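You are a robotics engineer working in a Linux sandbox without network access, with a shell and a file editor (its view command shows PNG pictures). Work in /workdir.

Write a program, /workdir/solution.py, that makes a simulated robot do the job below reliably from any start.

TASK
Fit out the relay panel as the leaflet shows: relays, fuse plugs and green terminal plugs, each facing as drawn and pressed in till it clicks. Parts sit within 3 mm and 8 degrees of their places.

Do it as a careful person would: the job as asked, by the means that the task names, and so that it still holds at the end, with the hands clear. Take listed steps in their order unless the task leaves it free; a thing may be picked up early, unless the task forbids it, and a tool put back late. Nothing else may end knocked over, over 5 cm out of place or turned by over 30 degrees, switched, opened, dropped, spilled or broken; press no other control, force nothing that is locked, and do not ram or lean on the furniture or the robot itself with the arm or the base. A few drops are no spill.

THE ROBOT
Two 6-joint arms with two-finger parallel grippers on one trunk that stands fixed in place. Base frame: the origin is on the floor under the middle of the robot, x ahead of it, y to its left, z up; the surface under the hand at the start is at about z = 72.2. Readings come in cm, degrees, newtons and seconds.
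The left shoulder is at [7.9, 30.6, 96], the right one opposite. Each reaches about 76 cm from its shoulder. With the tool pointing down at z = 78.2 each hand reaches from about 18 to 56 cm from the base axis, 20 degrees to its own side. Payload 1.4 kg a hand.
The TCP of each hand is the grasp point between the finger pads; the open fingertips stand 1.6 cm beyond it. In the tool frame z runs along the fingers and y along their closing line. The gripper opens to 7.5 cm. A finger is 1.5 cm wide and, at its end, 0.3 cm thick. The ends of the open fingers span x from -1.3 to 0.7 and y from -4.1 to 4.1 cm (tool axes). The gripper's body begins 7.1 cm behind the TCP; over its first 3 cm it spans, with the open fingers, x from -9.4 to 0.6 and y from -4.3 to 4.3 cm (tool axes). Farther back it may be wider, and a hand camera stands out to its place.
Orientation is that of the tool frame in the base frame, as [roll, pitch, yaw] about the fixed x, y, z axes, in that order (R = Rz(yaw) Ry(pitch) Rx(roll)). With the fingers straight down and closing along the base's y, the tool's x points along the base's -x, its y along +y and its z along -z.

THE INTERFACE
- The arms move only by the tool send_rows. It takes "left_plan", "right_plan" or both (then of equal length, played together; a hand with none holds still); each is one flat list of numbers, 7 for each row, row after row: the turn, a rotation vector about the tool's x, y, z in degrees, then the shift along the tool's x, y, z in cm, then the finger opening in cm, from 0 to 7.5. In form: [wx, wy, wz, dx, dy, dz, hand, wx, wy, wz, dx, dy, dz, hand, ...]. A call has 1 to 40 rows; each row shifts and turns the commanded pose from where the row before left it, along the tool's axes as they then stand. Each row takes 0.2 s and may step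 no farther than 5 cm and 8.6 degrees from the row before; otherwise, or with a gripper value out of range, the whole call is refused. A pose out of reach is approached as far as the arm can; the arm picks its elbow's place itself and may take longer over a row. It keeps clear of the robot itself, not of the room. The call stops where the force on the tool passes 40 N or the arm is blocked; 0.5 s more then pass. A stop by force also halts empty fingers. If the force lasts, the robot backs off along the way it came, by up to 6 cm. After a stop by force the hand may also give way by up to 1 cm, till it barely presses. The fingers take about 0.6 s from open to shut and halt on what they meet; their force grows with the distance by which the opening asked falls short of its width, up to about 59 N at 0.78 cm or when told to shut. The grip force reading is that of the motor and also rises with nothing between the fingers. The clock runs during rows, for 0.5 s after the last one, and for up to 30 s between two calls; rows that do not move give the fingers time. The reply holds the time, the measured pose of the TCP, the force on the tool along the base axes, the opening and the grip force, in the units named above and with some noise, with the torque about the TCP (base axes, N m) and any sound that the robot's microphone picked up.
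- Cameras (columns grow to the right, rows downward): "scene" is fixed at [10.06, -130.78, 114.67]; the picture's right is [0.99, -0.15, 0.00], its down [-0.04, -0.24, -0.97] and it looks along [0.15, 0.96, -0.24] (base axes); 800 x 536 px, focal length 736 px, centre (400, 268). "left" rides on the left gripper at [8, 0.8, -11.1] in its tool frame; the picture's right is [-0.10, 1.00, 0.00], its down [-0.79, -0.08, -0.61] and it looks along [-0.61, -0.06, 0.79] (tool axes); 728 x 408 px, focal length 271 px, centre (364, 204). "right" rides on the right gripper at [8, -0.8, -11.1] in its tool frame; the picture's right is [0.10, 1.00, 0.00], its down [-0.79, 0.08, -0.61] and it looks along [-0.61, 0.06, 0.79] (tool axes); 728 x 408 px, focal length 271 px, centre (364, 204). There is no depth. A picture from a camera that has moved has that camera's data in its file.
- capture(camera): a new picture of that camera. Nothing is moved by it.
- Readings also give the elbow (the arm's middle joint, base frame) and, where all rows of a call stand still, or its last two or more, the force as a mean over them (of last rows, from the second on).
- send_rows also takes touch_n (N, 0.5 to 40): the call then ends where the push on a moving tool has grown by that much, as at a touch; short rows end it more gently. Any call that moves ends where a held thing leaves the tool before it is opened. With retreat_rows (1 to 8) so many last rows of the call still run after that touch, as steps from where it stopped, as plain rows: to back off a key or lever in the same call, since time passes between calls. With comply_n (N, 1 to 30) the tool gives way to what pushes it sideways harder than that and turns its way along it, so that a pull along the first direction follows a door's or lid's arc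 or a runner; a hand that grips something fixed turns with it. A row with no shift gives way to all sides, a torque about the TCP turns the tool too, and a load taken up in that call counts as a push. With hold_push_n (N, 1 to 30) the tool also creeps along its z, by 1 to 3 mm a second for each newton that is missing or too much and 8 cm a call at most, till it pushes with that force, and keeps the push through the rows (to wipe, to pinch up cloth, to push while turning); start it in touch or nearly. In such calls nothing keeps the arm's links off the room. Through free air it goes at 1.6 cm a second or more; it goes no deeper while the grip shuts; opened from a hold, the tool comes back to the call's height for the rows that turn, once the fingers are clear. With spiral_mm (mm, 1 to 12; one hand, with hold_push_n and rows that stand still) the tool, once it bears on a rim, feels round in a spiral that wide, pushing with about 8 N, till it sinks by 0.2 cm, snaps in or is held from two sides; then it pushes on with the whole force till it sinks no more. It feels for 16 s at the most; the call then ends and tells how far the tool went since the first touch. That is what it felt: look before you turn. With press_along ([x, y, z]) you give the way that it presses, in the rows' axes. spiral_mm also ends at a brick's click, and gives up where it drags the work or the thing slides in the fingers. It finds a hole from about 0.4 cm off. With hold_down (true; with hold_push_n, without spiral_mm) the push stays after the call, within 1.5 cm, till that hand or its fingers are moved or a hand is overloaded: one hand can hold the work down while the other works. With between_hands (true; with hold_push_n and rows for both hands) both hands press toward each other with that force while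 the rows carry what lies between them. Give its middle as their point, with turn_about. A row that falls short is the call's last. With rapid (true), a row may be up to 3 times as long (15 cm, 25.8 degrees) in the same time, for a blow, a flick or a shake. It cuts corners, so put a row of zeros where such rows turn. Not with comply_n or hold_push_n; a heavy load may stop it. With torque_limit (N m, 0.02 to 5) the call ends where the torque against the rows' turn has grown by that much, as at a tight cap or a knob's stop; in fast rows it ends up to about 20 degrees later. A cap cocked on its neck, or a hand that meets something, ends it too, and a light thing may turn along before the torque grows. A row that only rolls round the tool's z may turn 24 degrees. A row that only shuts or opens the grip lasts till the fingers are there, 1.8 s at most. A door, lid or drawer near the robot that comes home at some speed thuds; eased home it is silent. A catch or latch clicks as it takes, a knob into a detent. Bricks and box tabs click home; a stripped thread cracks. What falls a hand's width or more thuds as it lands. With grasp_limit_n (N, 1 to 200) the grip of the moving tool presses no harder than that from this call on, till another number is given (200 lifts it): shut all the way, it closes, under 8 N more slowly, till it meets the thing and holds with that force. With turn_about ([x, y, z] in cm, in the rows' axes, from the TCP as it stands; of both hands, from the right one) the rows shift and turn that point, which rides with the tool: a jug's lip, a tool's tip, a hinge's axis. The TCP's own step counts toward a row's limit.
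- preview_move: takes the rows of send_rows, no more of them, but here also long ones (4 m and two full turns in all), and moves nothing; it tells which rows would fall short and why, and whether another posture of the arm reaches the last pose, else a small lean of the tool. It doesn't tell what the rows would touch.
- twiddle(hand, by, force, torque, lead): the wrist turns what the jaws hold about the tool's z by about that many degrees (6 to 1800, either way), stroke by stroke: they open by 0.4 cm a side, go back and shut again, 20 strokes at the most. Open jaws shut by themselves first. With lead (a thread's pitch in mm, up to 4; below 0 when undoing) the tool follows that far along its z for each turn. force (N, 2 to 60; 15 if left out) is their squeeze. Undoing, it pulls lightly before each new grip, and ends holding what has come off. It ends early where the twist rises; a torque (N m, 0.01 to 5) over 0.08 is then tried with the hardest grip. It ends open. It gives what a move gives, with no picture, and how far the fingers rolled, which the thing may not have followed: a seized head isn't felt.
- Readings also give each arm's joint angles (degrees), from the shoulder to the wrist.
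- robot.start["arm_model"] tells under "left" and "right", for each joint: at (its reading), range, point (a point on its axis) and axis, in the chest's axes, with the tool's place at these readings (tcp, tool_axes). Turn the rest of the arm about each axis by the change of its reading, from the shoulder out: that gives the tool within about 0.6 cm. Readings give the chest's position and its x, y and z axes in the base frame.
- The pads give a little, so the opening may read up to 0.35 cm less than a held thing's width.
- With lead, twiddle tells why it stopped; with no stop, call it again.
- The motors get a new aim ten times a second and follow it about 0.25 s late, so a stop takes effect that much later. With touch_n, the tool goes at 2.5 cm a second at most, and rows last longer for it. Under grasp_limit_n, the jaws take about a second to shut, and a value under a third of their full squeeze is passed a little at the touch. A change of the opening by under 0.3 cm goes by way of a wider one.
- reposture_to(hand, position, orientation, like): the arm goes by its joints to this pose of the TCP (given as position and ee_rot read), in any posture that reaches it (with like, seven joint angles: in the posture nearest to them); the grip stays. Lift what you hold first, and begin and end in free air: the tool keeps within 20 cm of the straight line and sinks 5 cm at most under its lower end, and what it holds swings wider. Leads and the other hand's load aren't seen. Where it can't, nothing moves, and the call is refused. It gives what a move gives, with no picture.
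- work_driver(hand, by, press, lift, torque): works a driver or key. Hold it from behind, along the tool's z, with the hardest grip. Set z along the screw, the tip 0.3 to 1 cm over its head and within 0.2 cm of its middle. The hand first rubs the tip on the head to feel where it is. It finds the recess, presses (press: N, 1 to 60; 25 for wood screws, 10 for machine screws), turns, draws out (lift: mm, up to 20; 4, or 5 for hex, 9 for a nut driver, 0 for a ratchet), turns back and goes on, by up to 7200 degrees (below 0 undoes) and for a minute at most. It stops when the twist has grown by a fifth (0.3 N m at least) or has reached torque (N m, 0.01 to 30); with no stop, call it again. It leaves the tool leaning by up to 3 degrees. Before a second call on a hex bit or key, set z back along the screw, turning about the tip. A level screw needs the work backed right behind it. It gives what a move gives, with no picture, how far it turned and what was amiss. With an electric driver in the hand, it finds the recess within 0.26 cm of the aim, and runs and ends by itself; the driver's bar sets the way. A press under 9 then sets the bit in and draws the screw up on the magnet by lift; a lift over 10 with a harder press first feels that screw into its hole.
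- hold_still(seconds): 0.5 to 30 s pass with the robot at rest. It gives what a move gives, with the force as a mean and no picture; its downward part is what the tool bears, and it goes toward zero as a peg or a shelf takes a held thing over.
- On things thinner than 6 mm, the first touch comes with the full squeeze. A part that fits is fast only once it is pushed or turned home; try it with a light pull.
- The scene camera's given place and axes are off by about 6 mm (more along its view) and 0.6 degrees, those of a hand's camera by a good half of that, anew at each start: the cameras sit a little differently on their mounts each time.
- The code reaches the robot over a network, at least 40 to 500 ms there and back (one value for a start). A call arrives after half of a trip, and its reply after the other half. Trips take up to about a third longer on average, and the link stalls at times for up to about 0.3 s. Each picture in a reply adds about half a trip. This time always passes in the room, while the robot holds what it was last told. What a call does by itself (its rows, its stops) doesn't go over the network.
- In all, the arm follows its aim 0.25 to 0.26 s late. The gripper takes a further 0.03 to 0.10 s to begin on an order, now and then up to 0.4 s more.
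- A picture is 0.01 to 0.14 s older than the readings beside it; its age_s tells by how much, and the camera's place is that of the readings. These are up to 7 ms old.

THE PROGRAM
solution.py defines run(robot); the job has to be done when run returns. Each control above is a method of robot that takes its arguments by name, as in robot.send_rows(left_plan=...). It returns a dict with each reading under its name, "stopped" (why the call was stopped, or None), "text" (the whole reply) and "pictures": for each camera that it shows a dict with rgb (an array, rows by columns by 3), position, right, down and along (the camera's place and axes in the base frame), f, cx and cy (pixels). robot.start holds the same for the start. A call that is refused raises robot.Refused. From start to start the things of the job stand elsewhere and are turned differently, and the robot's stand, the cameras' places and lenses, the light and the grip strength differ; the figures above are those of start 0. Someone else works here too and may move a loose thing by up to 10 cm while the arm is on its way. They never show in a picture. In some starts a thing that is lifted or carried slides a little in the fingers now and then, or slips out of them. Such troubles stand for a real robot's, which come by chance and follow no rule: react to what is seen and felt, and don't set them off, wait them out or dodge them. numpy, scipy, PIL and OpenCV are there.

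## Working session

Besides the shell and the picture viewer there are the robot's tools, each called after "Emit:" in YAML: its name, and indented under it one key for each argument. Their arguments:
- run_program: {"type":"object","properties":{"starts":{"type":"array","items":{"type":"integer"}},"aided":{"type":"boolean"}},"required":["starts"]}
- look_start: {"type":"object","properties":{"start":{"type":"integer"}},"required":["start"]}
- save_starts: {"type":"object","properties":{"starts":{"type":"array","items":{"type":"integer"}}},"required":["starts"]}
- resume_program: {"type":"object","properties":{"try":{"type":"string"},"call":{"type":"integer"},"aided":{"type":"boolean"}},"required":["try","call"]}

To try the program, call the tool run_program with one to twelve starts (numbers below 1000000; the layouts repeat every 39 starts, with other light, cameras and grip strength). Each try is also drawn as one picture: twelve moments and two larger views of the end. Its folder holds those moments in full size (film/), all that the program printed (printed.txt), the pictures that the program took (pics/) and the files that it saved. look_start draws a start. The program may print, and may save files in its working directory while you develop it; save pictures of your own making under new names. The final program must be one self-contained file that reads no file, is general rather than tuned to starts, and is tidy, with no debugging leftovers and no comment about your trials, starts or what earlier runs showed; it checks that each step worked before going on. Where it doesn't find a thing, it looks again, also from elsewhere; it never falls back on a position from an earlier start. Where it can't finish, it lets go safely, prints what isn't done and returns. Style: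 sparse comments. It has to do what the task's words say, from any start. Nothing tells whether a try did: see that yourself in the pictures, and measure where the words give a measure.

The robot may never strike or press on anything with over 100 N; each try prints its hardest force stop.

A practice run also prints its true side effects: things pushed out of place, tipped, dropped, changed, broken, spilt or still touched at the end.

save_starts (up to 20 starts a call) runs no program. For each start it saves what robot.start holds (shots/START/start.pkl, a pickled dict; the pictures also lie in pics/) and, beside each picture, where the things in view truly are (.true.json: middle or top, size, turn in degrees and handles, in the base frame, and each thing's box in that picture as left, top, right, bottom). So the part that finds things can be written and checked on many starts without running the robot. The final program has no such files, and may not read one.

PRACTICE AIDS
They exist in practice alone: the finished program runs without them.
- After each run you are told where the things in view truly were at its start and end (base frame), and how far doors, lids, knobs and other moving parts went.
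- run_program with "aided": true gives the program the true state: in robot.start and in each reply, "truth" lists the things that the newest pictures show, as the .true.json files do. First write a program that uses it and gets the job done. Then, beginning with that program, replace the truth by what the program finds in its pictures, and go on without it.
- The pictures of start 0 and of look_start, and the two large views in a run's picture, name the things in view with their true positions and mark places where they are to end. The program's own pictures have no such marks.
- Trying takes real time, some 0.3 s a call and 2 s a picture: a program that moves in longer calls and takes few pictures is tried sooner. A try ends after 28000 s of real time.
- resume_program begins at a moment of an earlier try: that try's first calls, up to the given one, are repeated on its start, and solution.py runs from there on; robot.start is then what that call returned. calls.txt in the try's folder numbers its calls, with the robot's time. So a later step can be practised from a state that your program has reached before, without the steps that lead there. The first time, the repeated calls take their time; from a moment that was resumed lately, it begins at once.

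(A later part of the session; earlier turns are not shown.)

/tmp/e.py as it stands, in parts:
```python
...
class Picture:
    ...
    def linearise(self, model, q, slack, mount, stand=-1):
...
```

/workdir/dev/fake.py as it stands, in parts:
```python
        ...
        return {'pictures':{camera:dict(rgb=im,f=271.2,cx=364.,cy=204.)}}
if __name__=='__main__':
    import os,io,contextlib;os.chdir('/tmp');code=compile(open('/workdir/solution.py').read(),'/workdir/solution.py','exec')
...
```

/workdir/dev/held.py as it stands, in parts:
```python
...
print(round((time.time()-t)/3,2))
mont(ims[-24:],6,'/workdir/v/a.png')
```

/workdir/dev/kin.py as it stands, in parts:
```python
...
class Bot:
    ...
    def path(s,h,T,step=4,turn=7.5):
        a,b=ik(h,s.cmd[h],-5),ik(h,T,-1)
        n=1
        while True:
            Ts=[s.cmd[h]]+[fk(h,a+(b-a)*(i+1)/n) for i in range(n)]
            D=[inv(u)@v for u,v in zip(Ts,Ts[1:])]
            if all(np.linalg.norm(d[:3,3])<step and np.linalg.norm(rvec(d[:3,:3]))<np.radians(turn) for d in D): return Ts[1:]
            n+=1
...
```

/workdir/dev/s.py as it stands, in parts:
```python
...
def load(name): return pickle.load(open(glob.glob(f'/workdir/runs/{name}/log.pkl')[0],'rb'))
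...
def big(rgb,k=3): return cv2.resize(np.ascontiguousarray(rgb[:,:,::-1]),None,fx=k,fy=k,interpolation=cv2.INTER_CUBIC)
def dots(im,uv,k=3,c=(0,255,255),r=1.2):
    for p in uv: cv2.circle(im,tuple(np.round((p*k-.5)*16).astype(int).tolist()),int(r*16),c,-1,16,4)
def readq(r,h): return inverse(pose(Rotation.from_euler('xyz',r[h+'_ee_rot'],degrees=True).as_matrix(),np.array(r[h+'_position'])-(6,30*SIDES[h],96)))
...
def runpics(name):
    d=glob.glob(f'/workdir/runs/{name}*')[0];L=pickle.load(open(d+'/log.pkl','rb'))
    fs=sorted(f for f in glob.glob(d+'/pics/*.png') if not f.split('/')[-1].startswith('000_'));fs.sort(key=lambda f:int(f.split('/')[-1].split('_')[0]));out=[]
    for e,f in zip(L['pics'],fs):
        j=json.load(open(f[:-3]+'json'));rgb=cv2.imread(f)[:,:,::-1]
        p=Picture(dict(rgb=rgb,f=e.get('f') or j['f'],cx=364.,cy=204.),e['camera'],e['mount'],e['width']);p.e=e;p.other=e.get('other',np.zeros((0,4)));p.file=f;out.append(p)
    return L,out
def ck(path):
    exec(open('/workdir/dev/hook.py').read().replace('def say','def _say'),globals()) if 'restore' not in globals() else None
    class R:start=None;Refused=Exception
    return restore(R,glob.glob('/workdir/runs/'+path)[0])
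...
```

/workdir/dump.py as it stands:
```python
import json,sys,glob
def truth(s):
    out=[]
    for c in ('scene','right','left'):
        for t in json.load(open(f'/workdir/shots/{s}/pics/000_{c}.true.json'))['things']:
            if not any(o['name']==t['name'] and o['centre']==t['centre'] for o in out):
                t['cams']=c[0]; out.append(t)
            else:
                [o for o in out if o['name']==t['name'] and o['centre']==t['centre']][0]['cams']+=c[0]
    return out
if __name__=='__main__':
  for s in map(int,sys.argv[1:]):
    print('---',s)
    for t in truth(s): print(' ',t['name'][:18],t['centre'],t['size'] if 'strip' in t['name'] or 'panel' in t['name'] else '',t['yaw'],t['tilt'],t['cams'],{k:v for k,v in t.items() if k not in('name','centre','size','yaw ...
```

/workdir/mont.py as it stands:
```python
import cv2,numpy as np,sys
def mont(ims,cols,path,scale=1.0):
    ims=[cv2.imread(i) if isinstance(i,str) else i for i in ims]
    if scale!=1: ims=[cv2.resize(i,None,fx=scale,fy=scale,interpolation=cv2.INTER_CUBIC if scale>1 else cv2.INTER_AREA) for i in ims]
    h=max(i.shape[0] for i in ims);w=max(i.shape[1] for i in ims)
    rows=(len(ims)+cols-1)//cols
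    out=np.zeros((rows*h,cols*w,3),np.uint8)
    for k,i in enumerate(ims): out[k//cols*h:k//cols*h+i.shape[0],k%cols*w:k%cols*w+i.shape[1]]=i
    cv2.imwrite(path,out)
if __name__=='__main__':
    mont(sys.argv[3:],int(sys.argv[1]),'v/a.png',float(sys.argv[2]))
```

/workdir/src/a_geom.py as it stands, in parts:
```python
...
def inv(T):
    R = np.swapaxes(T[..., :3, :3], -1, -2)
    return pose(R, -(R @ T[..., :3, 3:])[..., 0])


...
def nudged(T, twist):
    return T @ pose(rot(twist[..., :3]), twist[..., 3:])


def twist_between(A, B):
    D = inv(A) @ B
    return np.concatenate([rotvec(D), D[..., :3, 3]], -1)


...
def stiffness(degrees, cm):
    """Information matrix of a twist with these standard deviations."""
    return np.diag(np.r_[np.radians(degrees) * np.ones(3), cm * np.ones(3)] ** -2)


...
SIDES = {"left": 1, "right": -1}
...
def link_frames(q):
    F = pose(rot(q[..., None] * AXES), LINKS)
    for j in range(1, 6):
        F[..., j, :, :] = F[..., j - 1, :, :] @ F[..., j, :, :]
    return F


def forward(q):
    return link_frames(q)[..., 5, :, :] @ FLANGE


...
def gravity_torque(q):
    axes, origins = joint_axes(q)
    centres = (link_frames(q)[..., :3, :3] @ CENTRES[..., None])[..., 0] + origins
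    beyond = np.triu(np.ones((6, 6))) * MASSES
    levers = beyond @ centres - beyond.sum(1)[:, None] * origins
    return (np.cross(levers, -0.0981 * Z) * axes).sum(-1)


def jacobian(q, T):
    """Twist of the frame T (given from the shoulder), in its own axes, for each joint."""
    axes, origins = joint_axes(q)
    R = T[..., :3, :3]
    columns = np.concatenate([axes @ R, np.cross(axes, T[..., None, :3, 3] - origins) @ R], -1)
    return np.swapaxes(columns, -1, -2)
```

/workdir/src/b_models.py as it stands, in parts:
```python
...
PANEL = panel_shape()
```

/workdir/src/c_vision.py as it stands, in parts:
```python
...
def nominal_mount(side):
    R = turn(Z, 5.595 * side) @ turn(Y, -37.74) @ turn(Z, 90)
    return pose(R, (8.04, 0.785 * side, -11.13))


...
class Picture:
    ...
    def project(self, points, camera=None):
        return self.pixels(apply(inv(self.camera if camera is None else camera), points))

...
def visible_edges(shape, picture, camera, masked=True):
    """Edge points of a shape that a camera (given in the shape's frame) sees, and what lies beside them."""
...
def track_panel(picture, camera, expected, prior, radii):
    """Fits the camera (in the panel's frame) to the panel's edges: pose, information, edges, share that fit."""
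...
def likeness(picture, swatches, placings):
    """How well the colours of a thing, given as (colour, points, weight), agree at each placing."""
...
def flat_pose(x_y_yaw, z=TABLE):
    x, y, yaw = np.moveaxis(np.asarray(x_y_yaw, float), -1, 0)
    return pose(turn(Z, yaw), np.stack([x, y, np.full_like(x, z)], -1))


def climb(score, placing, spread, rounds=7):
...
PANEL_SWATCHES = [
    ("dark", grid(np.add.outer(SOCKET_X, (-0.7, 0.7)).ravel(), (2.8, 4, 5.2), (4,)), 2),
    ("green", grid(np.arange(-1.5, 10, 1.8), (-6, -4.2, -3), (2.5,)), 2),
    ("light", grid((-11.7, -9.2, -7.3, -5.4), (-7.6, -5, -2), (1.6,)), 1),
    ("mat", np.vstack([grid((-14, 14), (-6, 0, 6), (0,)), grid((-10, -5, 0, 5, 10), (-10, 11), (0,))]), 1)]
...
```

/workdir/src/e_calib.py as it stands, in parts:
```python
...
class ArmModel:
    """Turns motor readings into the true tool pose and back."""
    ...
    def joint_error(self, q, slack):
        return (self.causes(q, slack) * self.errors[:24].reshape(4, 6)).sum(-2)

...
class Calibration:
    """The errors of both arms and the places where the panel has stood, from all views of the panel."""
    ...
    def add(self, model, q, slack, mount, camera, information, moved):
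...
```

```bash
cd /workdir; export OPENBLAS_NUM_THREADS=1; for d in runs/019*; do echo $d; grep -v loose $d/say.txt | sed 's/\[[^]]*\] discord//' | tr '\n' ' '; echo; done; cat > dev/pan.py <<'E'
import sys;sys.path[:0]=['/workdir/dev']
from s import *
L,P=runpics(sys.argv[1]);ims=[]
print([(i,p.e['h'][0],p.e.get('count'),round(float(p.e.get('share',0)),2)) for i,p in enumerate(P) if p.e.get('count')][:int(sys.argv[2])])
for i in map(int,sys.argv[3:]):
    p=P[i];im=big(p.raw,1)
    if p.e['panel'] is not None:
        c=inv(p.e['panel'])@p.camera;dots(im,p.project(visible_edges(PANEL,p,c)[0],c),1,r=.5)
    cv2.putText(im,str(i),(5,20),0,.7,(0,255,255),2);ims.append(im)
if ims:mont(ims,2,'/workdir/v/a.png')
E
python3 dev/pan.py 019_start204 30
```

```text
runs/019_start105
 0  1  3  12  17  16  14  14  14  14  14  14 [23 c54 10] checkpoint survey 54 [46 c104 12] end; MB 267 
runs/019_start13
 0  1  2  3  3  7  10  10  10  10  10  10 [23 c54 8] checkpoint survey 54 [40 c91 10] STOP {'stopped': None, 'clock': 174.3, 'right hand out of reach, approached as far as the arm can': "row 11 (row 11: the arm would meet the robot's body; short by 0.2 cm and 8.0 degrees)", "right joints allow a turn about the tool's z of": [0.0, -50.0]} [40 c92 10] TROUBLE out of reach green [47 c110 12] end; MB 295 
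runs/019_start150
 1  1  3  9  10  10  15  15  15  15  15  15  3242 [24 c56 9] TROUBLE the views of the panel disagree  1  3  3  4  4  4  14  14  14  14  14  14 [48 c108 21] checkpoint survey 108 [71 c158 25] end; MB 345 
runs/019_start204
 2  4  4  4  8  115 [17 c40 6] TROUBLE the views of the panel disagree  4  6  7  62 [33 c74 12] end; MB 273 
runs/019_start236
 0  0  2  8  13  11  20  20  20  20  20  20 [23 c54 8] checkpoint survey 54 [47 c106 12] end; MB 306 
[(1, 'l', 309, 0.87), (7, 'r', 528, 0.82), (12, 'l', 705, 0.98), (13, 'l', 570, 0.93), (14, 'l', 477, 0.13), (15, 'l', 605, 0.22), (16, 'l', 567, 0.86), (17, 'l', 465, 0.9), (19, 'l', 299, 0.86), (25, 'r', 536, 0.82), (30, 'l', 596, 0.86), (31, 'l', 643, 0.95), (32, 'l', 631, 0.93), (33, 'l', 497, 0.88)]
```

```bash
cd /workdir && export OPENBLAS_NUM_THREADS=1; python3 dev/pan.py 019_start204 0 1 13 14 15 16 17; python3 - <<'E'
import sys;sys.path[:0]=['/workdir/dev']
from s import *
for r in('019_start204','019_start150','019_start13','019_start105','019_start236','018_start61','018_start157'):
    L=load(r)
    for h,d in SIDES.items():
        m=[p['mount'] for p in L['pics'] if p['h']==h][-1];print(r[9:],h[0],(twist_between(nominal_mount(d),m)*([57.3]*3+[1]*3)).round(2),L['pics'][0]['f'],np.degrees(L['errors'][d<0][:6]).round(1))
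E
```

```text
[]
204 l [-0.28  0.05  0.    0.19  0.07 -0.17] 271.2 [ 2.7  0.2 -1.4  5.3 -1.3 -0.5]
204 r [ 0.04 -0.    0.01 -0.15 -0.35 -0.05] 271.2 [ 0.8  0.   0.2 -0.6 -1.5  1.6]
150 l [-0.1   0.1   0.03  0.13 -0.12  0.03] 271.2 [ 0.3 -0.6 -0.4  2.9  2.5 -1.1]
150 r [-0.09 -0.05  0.   -0.04 -0.17 -0.59] 271.2 [ 0.5 -0.3  0.4 -0.8  1.8 -1.8]
13 l [ 0.05  0.05  0.11 -0.08  0.03  0.54] 271.2 [ 0.9 -0.4  0.4  2.2  1.5  1.8]
13 r [-0.13  0.02  0.   -0.16 -0.08  0.67] 271.2 [ 1.1 -0.3 -0.1 -0.9 -0.2  0.4]
105 l [-0.05 -0.05 -0.42  0.22  0.1   0.25] 271.2 [ 2.  -0.3 -0.2  3.2 -1.1  2.4]
105 r [ 0.04  0.04  0.08  0.04 -0.16  0.19] 271.2 [ 1.4 -0.3  0.4 -1.6 -0.2 -0. ]
236 l [ 0.04  0.04  0.05 -0.01 -0.01 -0.09] 271.2 [-1.8 -0.4  0.8 -2.5  0.6 -2.4]
236 r [-0.13  0.11  0.18  0.08  0.29  0.13] 271.2 [-1.  -0.4 -0.3  2.3 -2.8  0.3]
61 l [-0.13  0.14  0.33  0.12  0.12 -0.3 ] 271.2 [-0.5 -0.6 -0.1 -0.7 -0.9  3.5]
61 r [ 0.05 -0.07 -0.1   0.09 -0.16 -0.31] 271.2 [-0.3 -0.2 -0.2  1.8 -2.  -0.6]
157 l [ 0.01 -0.11 -0.1  -0.16  0.14 -0.18] 271.2 [ 1.6  0.4 -0.8  2.4  0.7 -0.6]
157 r [0.01 0.15 0.1  0.33 0.33 0.47] 271.2 [ 0.9 -0.4 -0.2 -2.4  1.5 -0.7]
```

View /workdir/v/a.png

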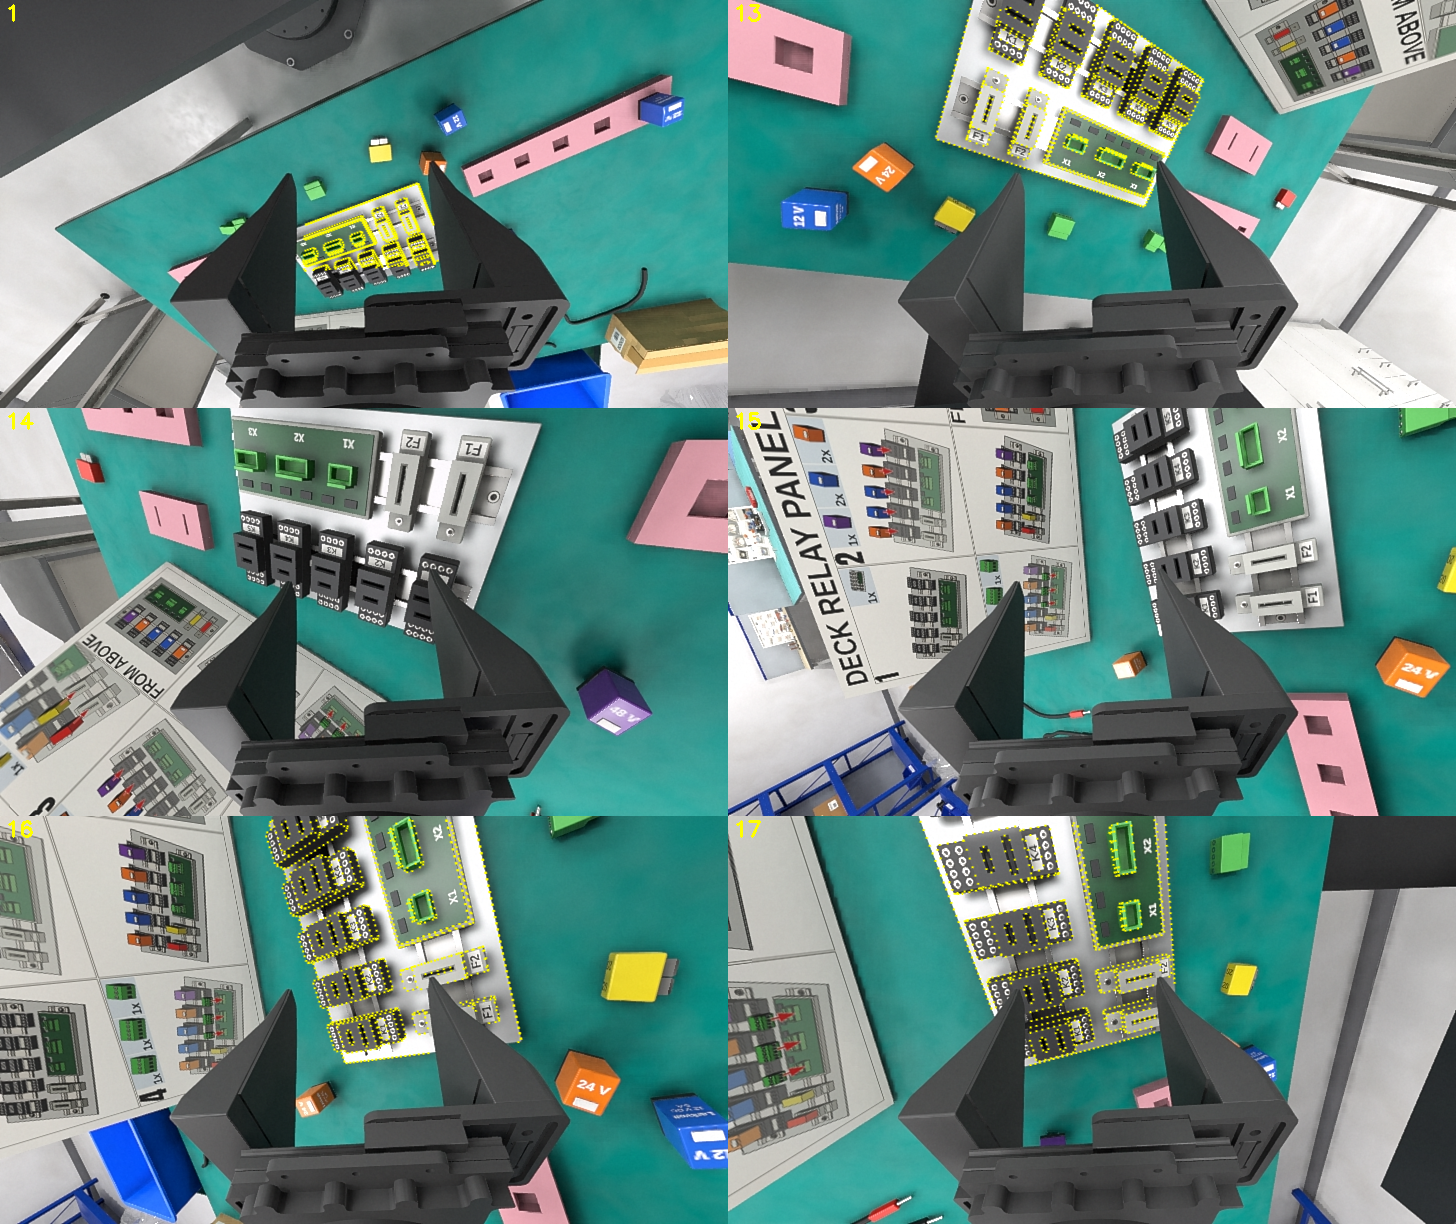

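```bash
cd /workdir && export OPENBLAS_NUM_THREADS=1; cat > /tmp/t.py <<'E'
import sys;sys.path[:0]=['/workdir/dev']
from s import *
np.set_printoptions(precision=2)
L,P=runpics('019_start204');V=[]
for i,p in enumerate(P):
    if p.e['h']!='left':continue
    best=(None,None,0,0);base=flat_pose(L['places'][-1])
    if p.e['panel'] is None and i not in(14,15,4,5,3,2):continue
    for k in range(6):
        def sc(C):return likeness(p,PANEL_SWATCHES,C)
        pl,_=climb(sc,nudged(base,np.random.default_rng(k).normal(size=6)*[0,0,.05,1,1,1]),(0.05,0.05,0.08,1.5,1.5,1.5),10);c=inv(pl)@p.camera
        r=track_panel(p,c,c,stiffness(6,3),(16,16,12,12,9,9,6,6,4,4,3,3,2,2))
        if r[3]>best[3]:best=r
        if r[3]>.7:break
    print(i,k,best[2],round(best[3],2),np.degrees(p.e['q']).round(),gravity_torque(p.e['q'])[1:],p.e['slack'])
    if best[3]>.7 and best[2]>150:V.append([p.e['q'],p.e['slack'],L['mounts'][0],best[0],np.linalg.inv(best[1]+stiffness(20,20)),0])
D={'204l':V}
for r in('019_start150','019_start13','019_start105','019_start236','018_start61','018_start157','017_start0'):
    L=load(r)
    for h,v in zip('lr',L['views']):D[r[9:]+h]=v
pickle.dump(D,open('/workdir/dev/views.pkl','wb'));print({k:len(v) for k,v in D.items()})
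E
python3 /tmp/t.py
```

```text
1 0 357 0.89 [-42.  11.   4.  75.   0. -22.] [ 6.64  4.99 -0.02 -0.   -0.  ] [-1.    1.   -1.    1.   -0.16 -1.  ]
2 0 687 0.87 [-22.  20. -10.  70.   6. -31.] [ 8.12  5.27  0.29 -0.06 -0.  ] [ 1.  1. -1. -1.  1. -1.]
3 5 166 0.23 [ 15.  26. -16.  68.   2. -10.] [ 8.99  5.31  0.33 -0.02 -0.  ] [ 1.  1. -1. -1. -1.  1.]
4 1 507 0.87 [  2.  29. -17.  77. -12.  81.] [ 9.11  5.03  0.03  0.12 -0.  ] [-1.  1. -1.  1. -1.  1.]
5 0 524 0.84 [26.  2. 15. 74.  0. 10.] [ 5.31  5.01 -0.   -0.    0.  ] [ 1. -1.  1. -1.  1. -1.]
12 0 708 0.98 [-53.  51. -42.  77.  23. 101.] [11.55  5.08  0.12 -0.22  0.  ] [-1.  1. -1.  1.  1.  1.]
13 0 570 0.93 [-43.  15.  25.  19.   8. 108.] [ 7.55  5.43  0.84 -0.07  0.  ] [ 1. -1.  1. -1. -1.  1.]
14 0 529 0.89 [-16.  66. -58.  70. -26. -24.] [12.92  5.28  0.33  0.25  0.  ] [ 1.  1. -1.  1. -1. -1.]
15 5 297 0.18 [-19.  24.  25.  10. -17. -94.] [ 8.4   5.05  0.82  0.15 -0.  ] [-1. -1.  1. -1.  1. -1.]
16 0 566 0.86 [-17.  29.  22.   7. -21. -92.] [9.02 4.92 0.82 0.18 0.  ] [ 1.  1. -1. -1. -1.  1.]
17 0 465 0.9 [ -21.   64.  -49.   76.  -15. -103.] [12.47  4.99 -0.01  0.15  0.  ] [-1.  1. -1.  1.  1. -1.]
19 0 299 0.86 [-42.  11.   5.  75.  -0. -22.] [ 6.6   5.   -0.01  0.    0.  ] [-1.  1. -1.  1. -1. -1.]
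30 0 596 0.87 [-23.  48. -40.  75. -22. 105.] [11.31  5.15  0.2   0.21 -0.  ] [-1.  1. -1.  1. -1.  1.]
31 0 643 0.95 [-50.  23.  14.  29.  18. 107.] [ 8.6   5.36  0.66 -0.17  0.  ] [-1. -1.  1. -1.  1.  1.]
32 0 631 0.93 [-57.  61. -45.  71.  32.  47.] [12.4   5.07  0.06 -0.31  0.  ] [-1.  1. -1.  1.  1. -1.]
33 0 497 0.88 [-17.  69. -58.  69. -22. -58.] [13.06  5.27  0.28  0.21 -0.  ] [ 1.  1. -1. -1. -1. -1.]
{'204l': 14, '150l': 13, '150r': 22, '13l': 13, '13r': 21, '105l': 13, '105r': 11, '236l': 18, '236r': 14, '61l': 16, '61r': 22, '157l': 13, '157r': 17, '0l': 56, '0r': 48}
```

```bash
cd /workdir && export OPENBLAS_NUM_THREADS=1; cat > dev/model.py <<'E'
import sys;sys.path[:0]=['/workdir/dev']
from s import *
from scipy.optimize import minimize
from scipy.linalg import block_diag,cho_factor,cho_solve
np.set_printoptions(precision=2)
D=pickle.load(open('/workdir/dev/views.pkl','rb'));R_=np.radians(1)
def prep(name,V):
    V=V[:22];m=ArmModel((6,30 if name[-1]=='l' else -30,96));cal=Calibration([m,ArmModel((6,0,96))])
    for v in V:cal.add(m,*v[:4],np.linalg.inv(v[4]),False)
    q,sl,mt,seen,sp=[np.array([v[i] for v in V]) for i in range(5)];cam,J,noise=cal.linearise(m,q,sl,mt[-1]);n=len(m.errors)
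    y=(twist_between(cam,seen)+J[...,:n]@m.errors).ravel();links=q+m.joint_error(q,sl);C=forward(links)@mt[-1];Jq=jacobian(links,C)*R_;load=gravity_torque(q);G={}
    col=lambda j,f:(Jq[:,:,j]*f[:,None]).reshape(-1,1)
    for j in range(6):
        G[f'off{j+1}']=col(j,np.ones(len(q)));G[f'mot{j+1}']=col(j,sl[:,j]);G[f'sc{j+1}']=np.c_[col(j,np.sin(q[:,j])),col(j,np.cos(q[:,j]))]
        G[f'wob{j+1}']=block_diag(*Jq[:,:,j:j+1])
        if 0<j<5:G[f'sag{j+1}']=col(j,load[:,j])
        if j in(3,4):
            for w in(.03,.1,.3):G[f'tanh{j+1}_{w}']=col(j,np.tanh(load[:,j]/w))
            G[f'motfree{j+1}']=col(j,sl[:,j]*np.exp(-(load[:,j]/.2)**2))
    F=np.concatenate([np.tile(np.eye(4),(len(q),1,1,1)),link_frames(links)],1)
    def rc(k,a):
        ax=F[:,k,:3,a];return R_*np.concatenate([(ax[:,None]@C[:,:3,:3])[:,0],(np.cross(ax,C[:,:3,3]-F[:,k,:3,3])[:,None]@C[:,:3,:3])[:,0]],1).reshape(-1,1)
    G['basetilt']=np.c_[rc(0,0),rc(0,1)];G['twist']=np.hstack([rc(k,a) for k in range(1,6) for a in range(3)])
    G['len']=np.hstack([np.c_[np.zeros((len(q),3)),(F[:,k,None,:3,a]@C[:,:3,:3])[:,0]].reshape(-1,1) for k in range(1,6) for a in range(3)])
    G['sh']=J[...,n-9:n-6].reshape(-1,3);G['flrot']=J[...,n-6:n-3].reshape(-1,3);G['flpos']=J[...,n-3:n].reshape(-1,3)
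    G['nrot']=block_diag(*[np.eye(6)[:,:3]*R_]*len(q));G['npos']=block_diag(*[np.eye(6)[:,3:]]*len(q))
    P=J[...,-3:].reshape(-1,3)*5
    return y,G,block_diag(*sp)+P@P.T,m
if __name__=='__main__':
    S={k:prep(k,v) for k,v in D.items()};names=list(next(iter(S.values()))[1])
    def f(x):
        tot=0;g=np.zeros(len(x))
        for y,G,K0,_ in S.values():
            A=np.hstack([G[n]*np.exp(a) for n,a in zip(names,x)]);K=K0+A@A.T;Ki=np.linalg.inv(K);al=Ki@y;tot+=.5*y@al+.5*np.linalg.slogdet(K)[1]
            d=((Ki@A)*A).sum(0)-(al@A)**2;g+=np.add.reduceat(d,np.cumsum([0]+[G[n].shape[1] for n in names[:-1]]))
        return tot,g
    r=minimize(f,np.log([2 if n[:3]=='off' else .15 for n in names]),jac=True,method='L-BFGS-B',bounds=[(-6,2)]*len(names))
    print(r.fun,{n:round(float(np.exp(a)),2) for n,a in zip(names,r.x)})
    big_=[n for n,a in zip(names,r.x) if np.exp(a)>.12 and S['204l'][1][n].shape[1]<3];print(big_)
    for k,(y,G,K0,_) in S.items():
        A=np.hstack([G[n]*np.exp(a) for n,a in zip(names,r.x)]);al=np.linalg.solve(K0+A@A.T,y)
        print(k,round(y@al/len(y),2),np.concatenate([np.exp(2*r.x[names.index(n)])*G[n].T@al for n in big_]).round(1))
E
python3 dev/model.py
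```

```text
-4591.476706739599 {'off1': 0.03, 'mot1': 0.08, 'sc1': 0.04, 'wob1': 0.1, 'off2': 0.85, 'mot2': 0.04, 'sc2': 0.0, 'wob2': 0.04, 'sag2': 0.03, 'off3': 0.01, 'mot3': 0.0, 'sc3': 0.45, 'wob3': 0.46, 'sag3': 0.0, 'off4': 2.54, 'mot4': 0.0, 'sc4': 0.0, 'wob4': 0.0, 'sag4': 0.0, 'tanh4_0.03': 0.0, 'tanh4_0.1': 0.07, 'tanh4_0.3': 0.37, 'motfree4': 0.09, 'off5': 1.52, 'mot5': 0.0, 'sc5': 0.32, 'wob5': 0.0, 'sag5': 0.12, 'tanh5_0.03': 0.01, 'tanh5_0.1': 0.1, 'tanh5_0.3': 0.14, 'motfree5': 0.1, 'off6': 1.62, 'mot6': 0.03, 'sc6': 0.02, 'wob6': 0.0, 'basetilt': 0.65, 'twist': 0.05, 'len': 0.09, 'sh': 0.0, 'flrot': 0.0, 'flpos': 0.01, 'nrot': 0.0, 'npos': 0.04}
['off2', 'sc3', 'off4', 'tanh4_0.3', 'off5', 'sc5', 'sag5', 'tanh5_0.3', 'off6', 'basetilt']
204l 5.88 [ 1.8 -1.3 -1.2  5.1  0.7 -1.1 -0.1 -0.4  0.   0.  -1.2 -0.3 -0.4]
150l 0.87 [ 1.  -0.1  0.1  2.2  0.4  2.2 -0.1  0.   0.   0.1 -1.2  0.1 -1.1]
150r 0.62 [ 0.9 -0.1  0.3 -0.5  0.2  2.3 -0.2 -0.   0.   0.  -1.8 -0.1 -1.6]
13l 0.39 [ 0.6 -0.1  0.2  2.1  0.4  1.1 -0.3 -0.   0.   0.1  1.8  0.2 -0.8]
13r 0.4 [ 0.5 -0.1  0.1 -0.9  0.3 -0.1 -0.2  0.   0.   0.1  0.6 -0.  -0.7]
105l 0.53 [ 0.7 -0.1  0.2  2.9  0.3 -1.3 -0.2 -0.2  0.   0.1  2.3  0.3 -0.9]
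105r 0.36 [ 0.5  0.   0.1 -1.5  0.2 -0.1 -0.2  0.1  0.   0.1  0.2 -0.  -0.8]
236l 0.63 [ 0.8 -0.   0.1 -2.6  0.3  0.2 -0.   0.1  0.   0.1 -2.4 -0.1 -1.2]
236r 0.57 [ 0.7 -0.1  0.2  2.1  0.5 -2.7 -0.2  0.1  0.   0.1  0.4  0.1 -0.9]
61l 0.46 [ 0.1 -0.2  0.1 -0.7  0.3 -1.  -0.2 -0.1  0.   0.1  3.5  0.2 -0.4]
61r 0.55 [ 0.5 -0.2  0.1  1.6  0.3 -2.2 -0.4  0.2  0.   0.1 -0.7  0.2 -0.5]
157l 0.67 [ 1.1  0.1 -0.3  2.4  0.1  0.5 -0.2  0.1  0.   0.1 -0.7 -0.  -1. ]
157r 0.57 [ 0.3 -0.  -0.1 -2.4  0.2  1.6 -0.1  0.1  0.   0.  -0.5 -0.2 -0.6]
0l 0.39 [-0.5 -0.2  0.1 -2.6  0.2 -0.2 -0.2 -0.   0.   0.1 -2.1  0.1 -0. ]
0r 0.75 [ 0.6 -0.   0.5  3.9  0.3 -1.6 -0.2  0.2  0.   0.1 -0.2  0.3 -1.1]
```

```bash
cd /workdir && export OPENBLAS_NUM_THREADS=1; cat > /tmp/t.py <<'E'
import sys;sys.path[:0]=['/workdir/dev']
from model import *
y,G,K0,m=prep('204l',D['204l'])
sg={'mot1':.1,'wob1':.1,'off2':1,'sag2':.05,'off3':1,'wob3':2,'wob2':1,'wob4':1,'off4':3,'tanh4_0.3':.4,'off5':2,'off6':2,'basetilt':.7,'npos':.04,'nrot':.03,'len':.09}
A=np.hstack([G[n]*a for n,a in sg.items()]);al=np.linalg.solve(K0+A@A.T,y);print(y@al/len(y))
W=np.array([sg[n]**2*G[n].T@al for n in('wob2','wob3','wob4')]).T
for v,w in zip(D['204l'],W):print(np.degrees(v[0]).round(),w,(forward(v[0])[:3,3]+(6,30,96)).round(1))
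L=load('019_start204')
for c in L['calls']:
    if c['call']=='send_rows' and c['hands']==['left']:print(c['n'],c['pic'],c['r']['left_force'],np.degrees(c['aim']['left']-readq(c['r'],'left')).round(1),c['r'].get('heard',''))
E
python3 /tmp/t.py
```

```text
2.847785906525977
[-42.  11.   4.  75.   0. -22.] [-0.21 -0.46 -0.58] [25.8 10.1 97. ]
[-22.  20. -10.  70.   6. -31.] [-0.03 -0.88 -0.15] [40.1 16.  98.1]
[  2.  29. -17.  77. -12.  81.] [ 0.59 -2.08  0.44] [45.9 32.  95.1]
[26.  2. 15. 74.  0. 10.] [ 0.98 -1.55 -0.06] [27.1 41.  97.1]
[-53.  51. -42.  77.  23. 101.] [ 0.46 -2.07  0.59] [44.4 -3.7 93.9]
[-43.  15.  25.  19.   8. 108.] [-0.14 -0.12 -0.36] [43.1  4.5 91.2]
[-16.  66. -58.  70. -26. -24.] [0.77 5.52 0.93] [53.3  7.  87.3]
[-17.  29.  22.   7. -21. -92.] [ 0.05 -1.54  1.18] [47.1  6.9 85.3]
[ -21.   64.  -49.   76.  -15. -103.] [ 0.93 -0.4   1.  ] [51.4  4.  84.9]
[-42.  11.   5.  75.  -0. -22.] [-0.12 -0.38 -0.68] [25.6 10.  97. ]
[-23.  48. -40.  75. -22. 105.] [ 0.65 -2.43  1.19] [52.   8.5 92.4]
[-50.  23.  14.  29.  18. 107.] [-0.23  0.11 -0.71] [42.5  0.9 91.2]
[-57.  61. -45.  71.  32.  47.] [ 0.62 -2.48  0.47] [42.  -4.  87.5]
[-17.  69. -58.  69. -22. -58.] [-2.89  5.5  -2.65] [54.2  5.2 85.4]
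3 0 [3.7, 2.1, 1.6] [-0.2 -0.9  0.6  0.1 -0.4  0.5] 
5 1 [-4.4, 4.5, -1.9] [-0.1  0.8 -0.9  0.3  0.6 -0.7] 
7 2 [-6.8, 3.3, -3.1] [ 0.   1.2 -0.9 -0.2  0.6 -0.3] 
9 3 [-6.0, -1.3, -2.5] [-0.2  0.8 -0.7 -0.2 -0.9  0.4] 
11 4 [-7.0, -0.5, -2.1] [-0.1  0.9 -0.3  0.  -0.9  0.8] 
13 5 [4.9, 1.1, 1.2] [ 0.2 -1.1  0.8 -0.5  0.6 -0.3] 
27 12 [-6.8, 8.7, -2.1] [ 0.1  1.  -0.1 -0.1  0.8  0.7] 
29 13 [2.8, -4.7, -0.2] [ 0.  -1.4  0.9 -1.2 -0.5  0.3] 
31 14 [-15.1, 2.4, -3.6] [ 0.3  1.8 -1.8  9.1 -1.2 -0.6] 
33 15 [6.5, -1.9, -1.1] [-0.2 -1.5  1.3 -1.2  0.8 -0.6] 
35 16 [0.7, -0.8, 2.7] [ 0.2  0.9  0.8 -0.9 -1.1  0.7] 
37 17 [-9.3, 4.2, -0.9] [-0.   1.  -0.3  0.6  0.5 -0.1] 
39 18 [4.2, 1.0, 1.3] [ 0.2 -1.   0.7 -0.6  0.7  0.8] 
41 18 [3.7, 1.1, 0.7] [-0.4 -0.9  0.6  0.5 -0.5  0.4] 
43 19 [-5.1, 2.8, -1.9] [ 0.2  1.1 -1.3  0.7  0.8 -0.4] 
45 20 [-7.2, 2.4, -3.2] [-0.   1.1 -1.1 -0.3  0.5 -0.4] 
47 21 [-7.3, -2.0, -3.3] [-0.2  1.9 -2.   0.1 -0.9  0.4] 
49 22 [-7.3, 0.6, -1.9] [-0.3  1.3 -1.1  0.6 -0.6  0.5] 
51 23 [4.2, 1.4, 1.3] [ 0.3 -1.   0.7 -0.4  0.5 -0.5] 
65 30 [-7.1, 2.5, -2.1] [-0.   0.9  0.   0.1 -0.6  0.5] 
67 31 [4.3, -5.5, -1.0] [-0.1 -1.9  1.1 -0.9  1.2  0.4] 
69 32 [-5.2, 10.7, -1.2] [-0.3  1.9 -2.   1.2  1.2 -1. ] 
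71 33 [-15.2, 3.6, -3.7] [ 0.1  1.2 -2.  10.2 -1.1 -0.6] 
73 34 [4.6, 1.5, 1.8] [-0.1 -0.9  0.7 -0.9  0.6  0.3] 
```

```bash
cd /workdir && export OPENBLAS_NUM_THREADS=1; cat > /tmp/t.py <<'E'
import sys;sys.path[:0]=['/workdir/dev']
from s import *
L=load('019_start204')
for c in L['calls']:
    if c['n'] in(31,32,71,72,37):
        r=c['r'];print(c['n'],r['left_joint angles'],np.degrees(readq(r,'left')).round(1),np.degrees(c['aim']['left']).round(1),r['left_position'],r['left_ee_rot'],r['left_force'],r['left_moment'],r['clock'],{k:v for k,v in r.items() if not k.startswith(('left_','right_','chest','text','clock'))})
for n in('019_start150','019_start13','019_start105','019_start236','017_start0'):
  L=load(n);C=L['calls']
  for a,b in zip(C,C[1:]):
    if a['call']=='send_rows' and b['call']=='capture' and 'left_position' in b['r']:
        h=a['hands'][0];d=np.degrees(readq(a['r'],h)-readq(b['r'],h))
        if abs(d).max()>.3:print(n,a['n'],d.round(1))
print(b['r'] if b['call']=='capture' else [c for c in C if c['call']=='capture'][0]['r'])
E
python3 /tmp/t.py; cat runs/019_start204/pics/*32_left.json 2>/dev/null | head -30; ls runs/019_start204/pics | head -40 | tr '\n' ' '
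```

```text
31 [16.2, 66.3, 0.0, 31.5, 70.1, 64.2, 24.1] [-16.2  66.2 -58.3  70.  -25.8 -24. ] [-15.9  68.  -60.1  79.2 -27.  -24.7] [53.29, 7.03, 87.29] [-151.7, 1.0, -174.7] [-15.1, 2.4, -3.6] [-0.18, -0.88, -0.01] 52.4 {'stopped': None, "left joints allow a turn about the tool's z of": [140.0, -90.0]}
000_left.json 000_left.png 000_right.json 000_right.png 000_scene.json 000_scene.png 004_left.json 004_left.png 007_left.json 007_left.png 009_left.json 009_left.png 011_left.json 011_left.png 014_left.json 014_left.png 016_left.json 016_left.png 019_right.json 019_right.png 021_right.json 021_right.png 023_right.json 023_right.png 026_right.json 026_right.png 029_right.json 029_right.png 031_right.json 031_right.png 034_left.json 034_left.png 036_left.json 036_left.png 039_left.json 039_left.png 041_left.json 041_left.png 044_left.json 044_left.png Traceback (most recent call last):
  File "/tmp/t.py", line 6, in <module>
    r=c['r'];print(c['n'],r['left_joint angles'],np.degrees(readq(r,'left')).round(1),np.degrees(c['aim']['left']).round(1),r['left_position'],r['left_ee_rot'],r['left_force'],r['left_moment'],r['clock'],{k:v for k,v in r.items() if not k.startswith(('left_','right_','chest','text','clock'))})
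                          ~^^^^^^^^^^^^^^^^^^^^^
KeyError: 'left_joint angles'
```

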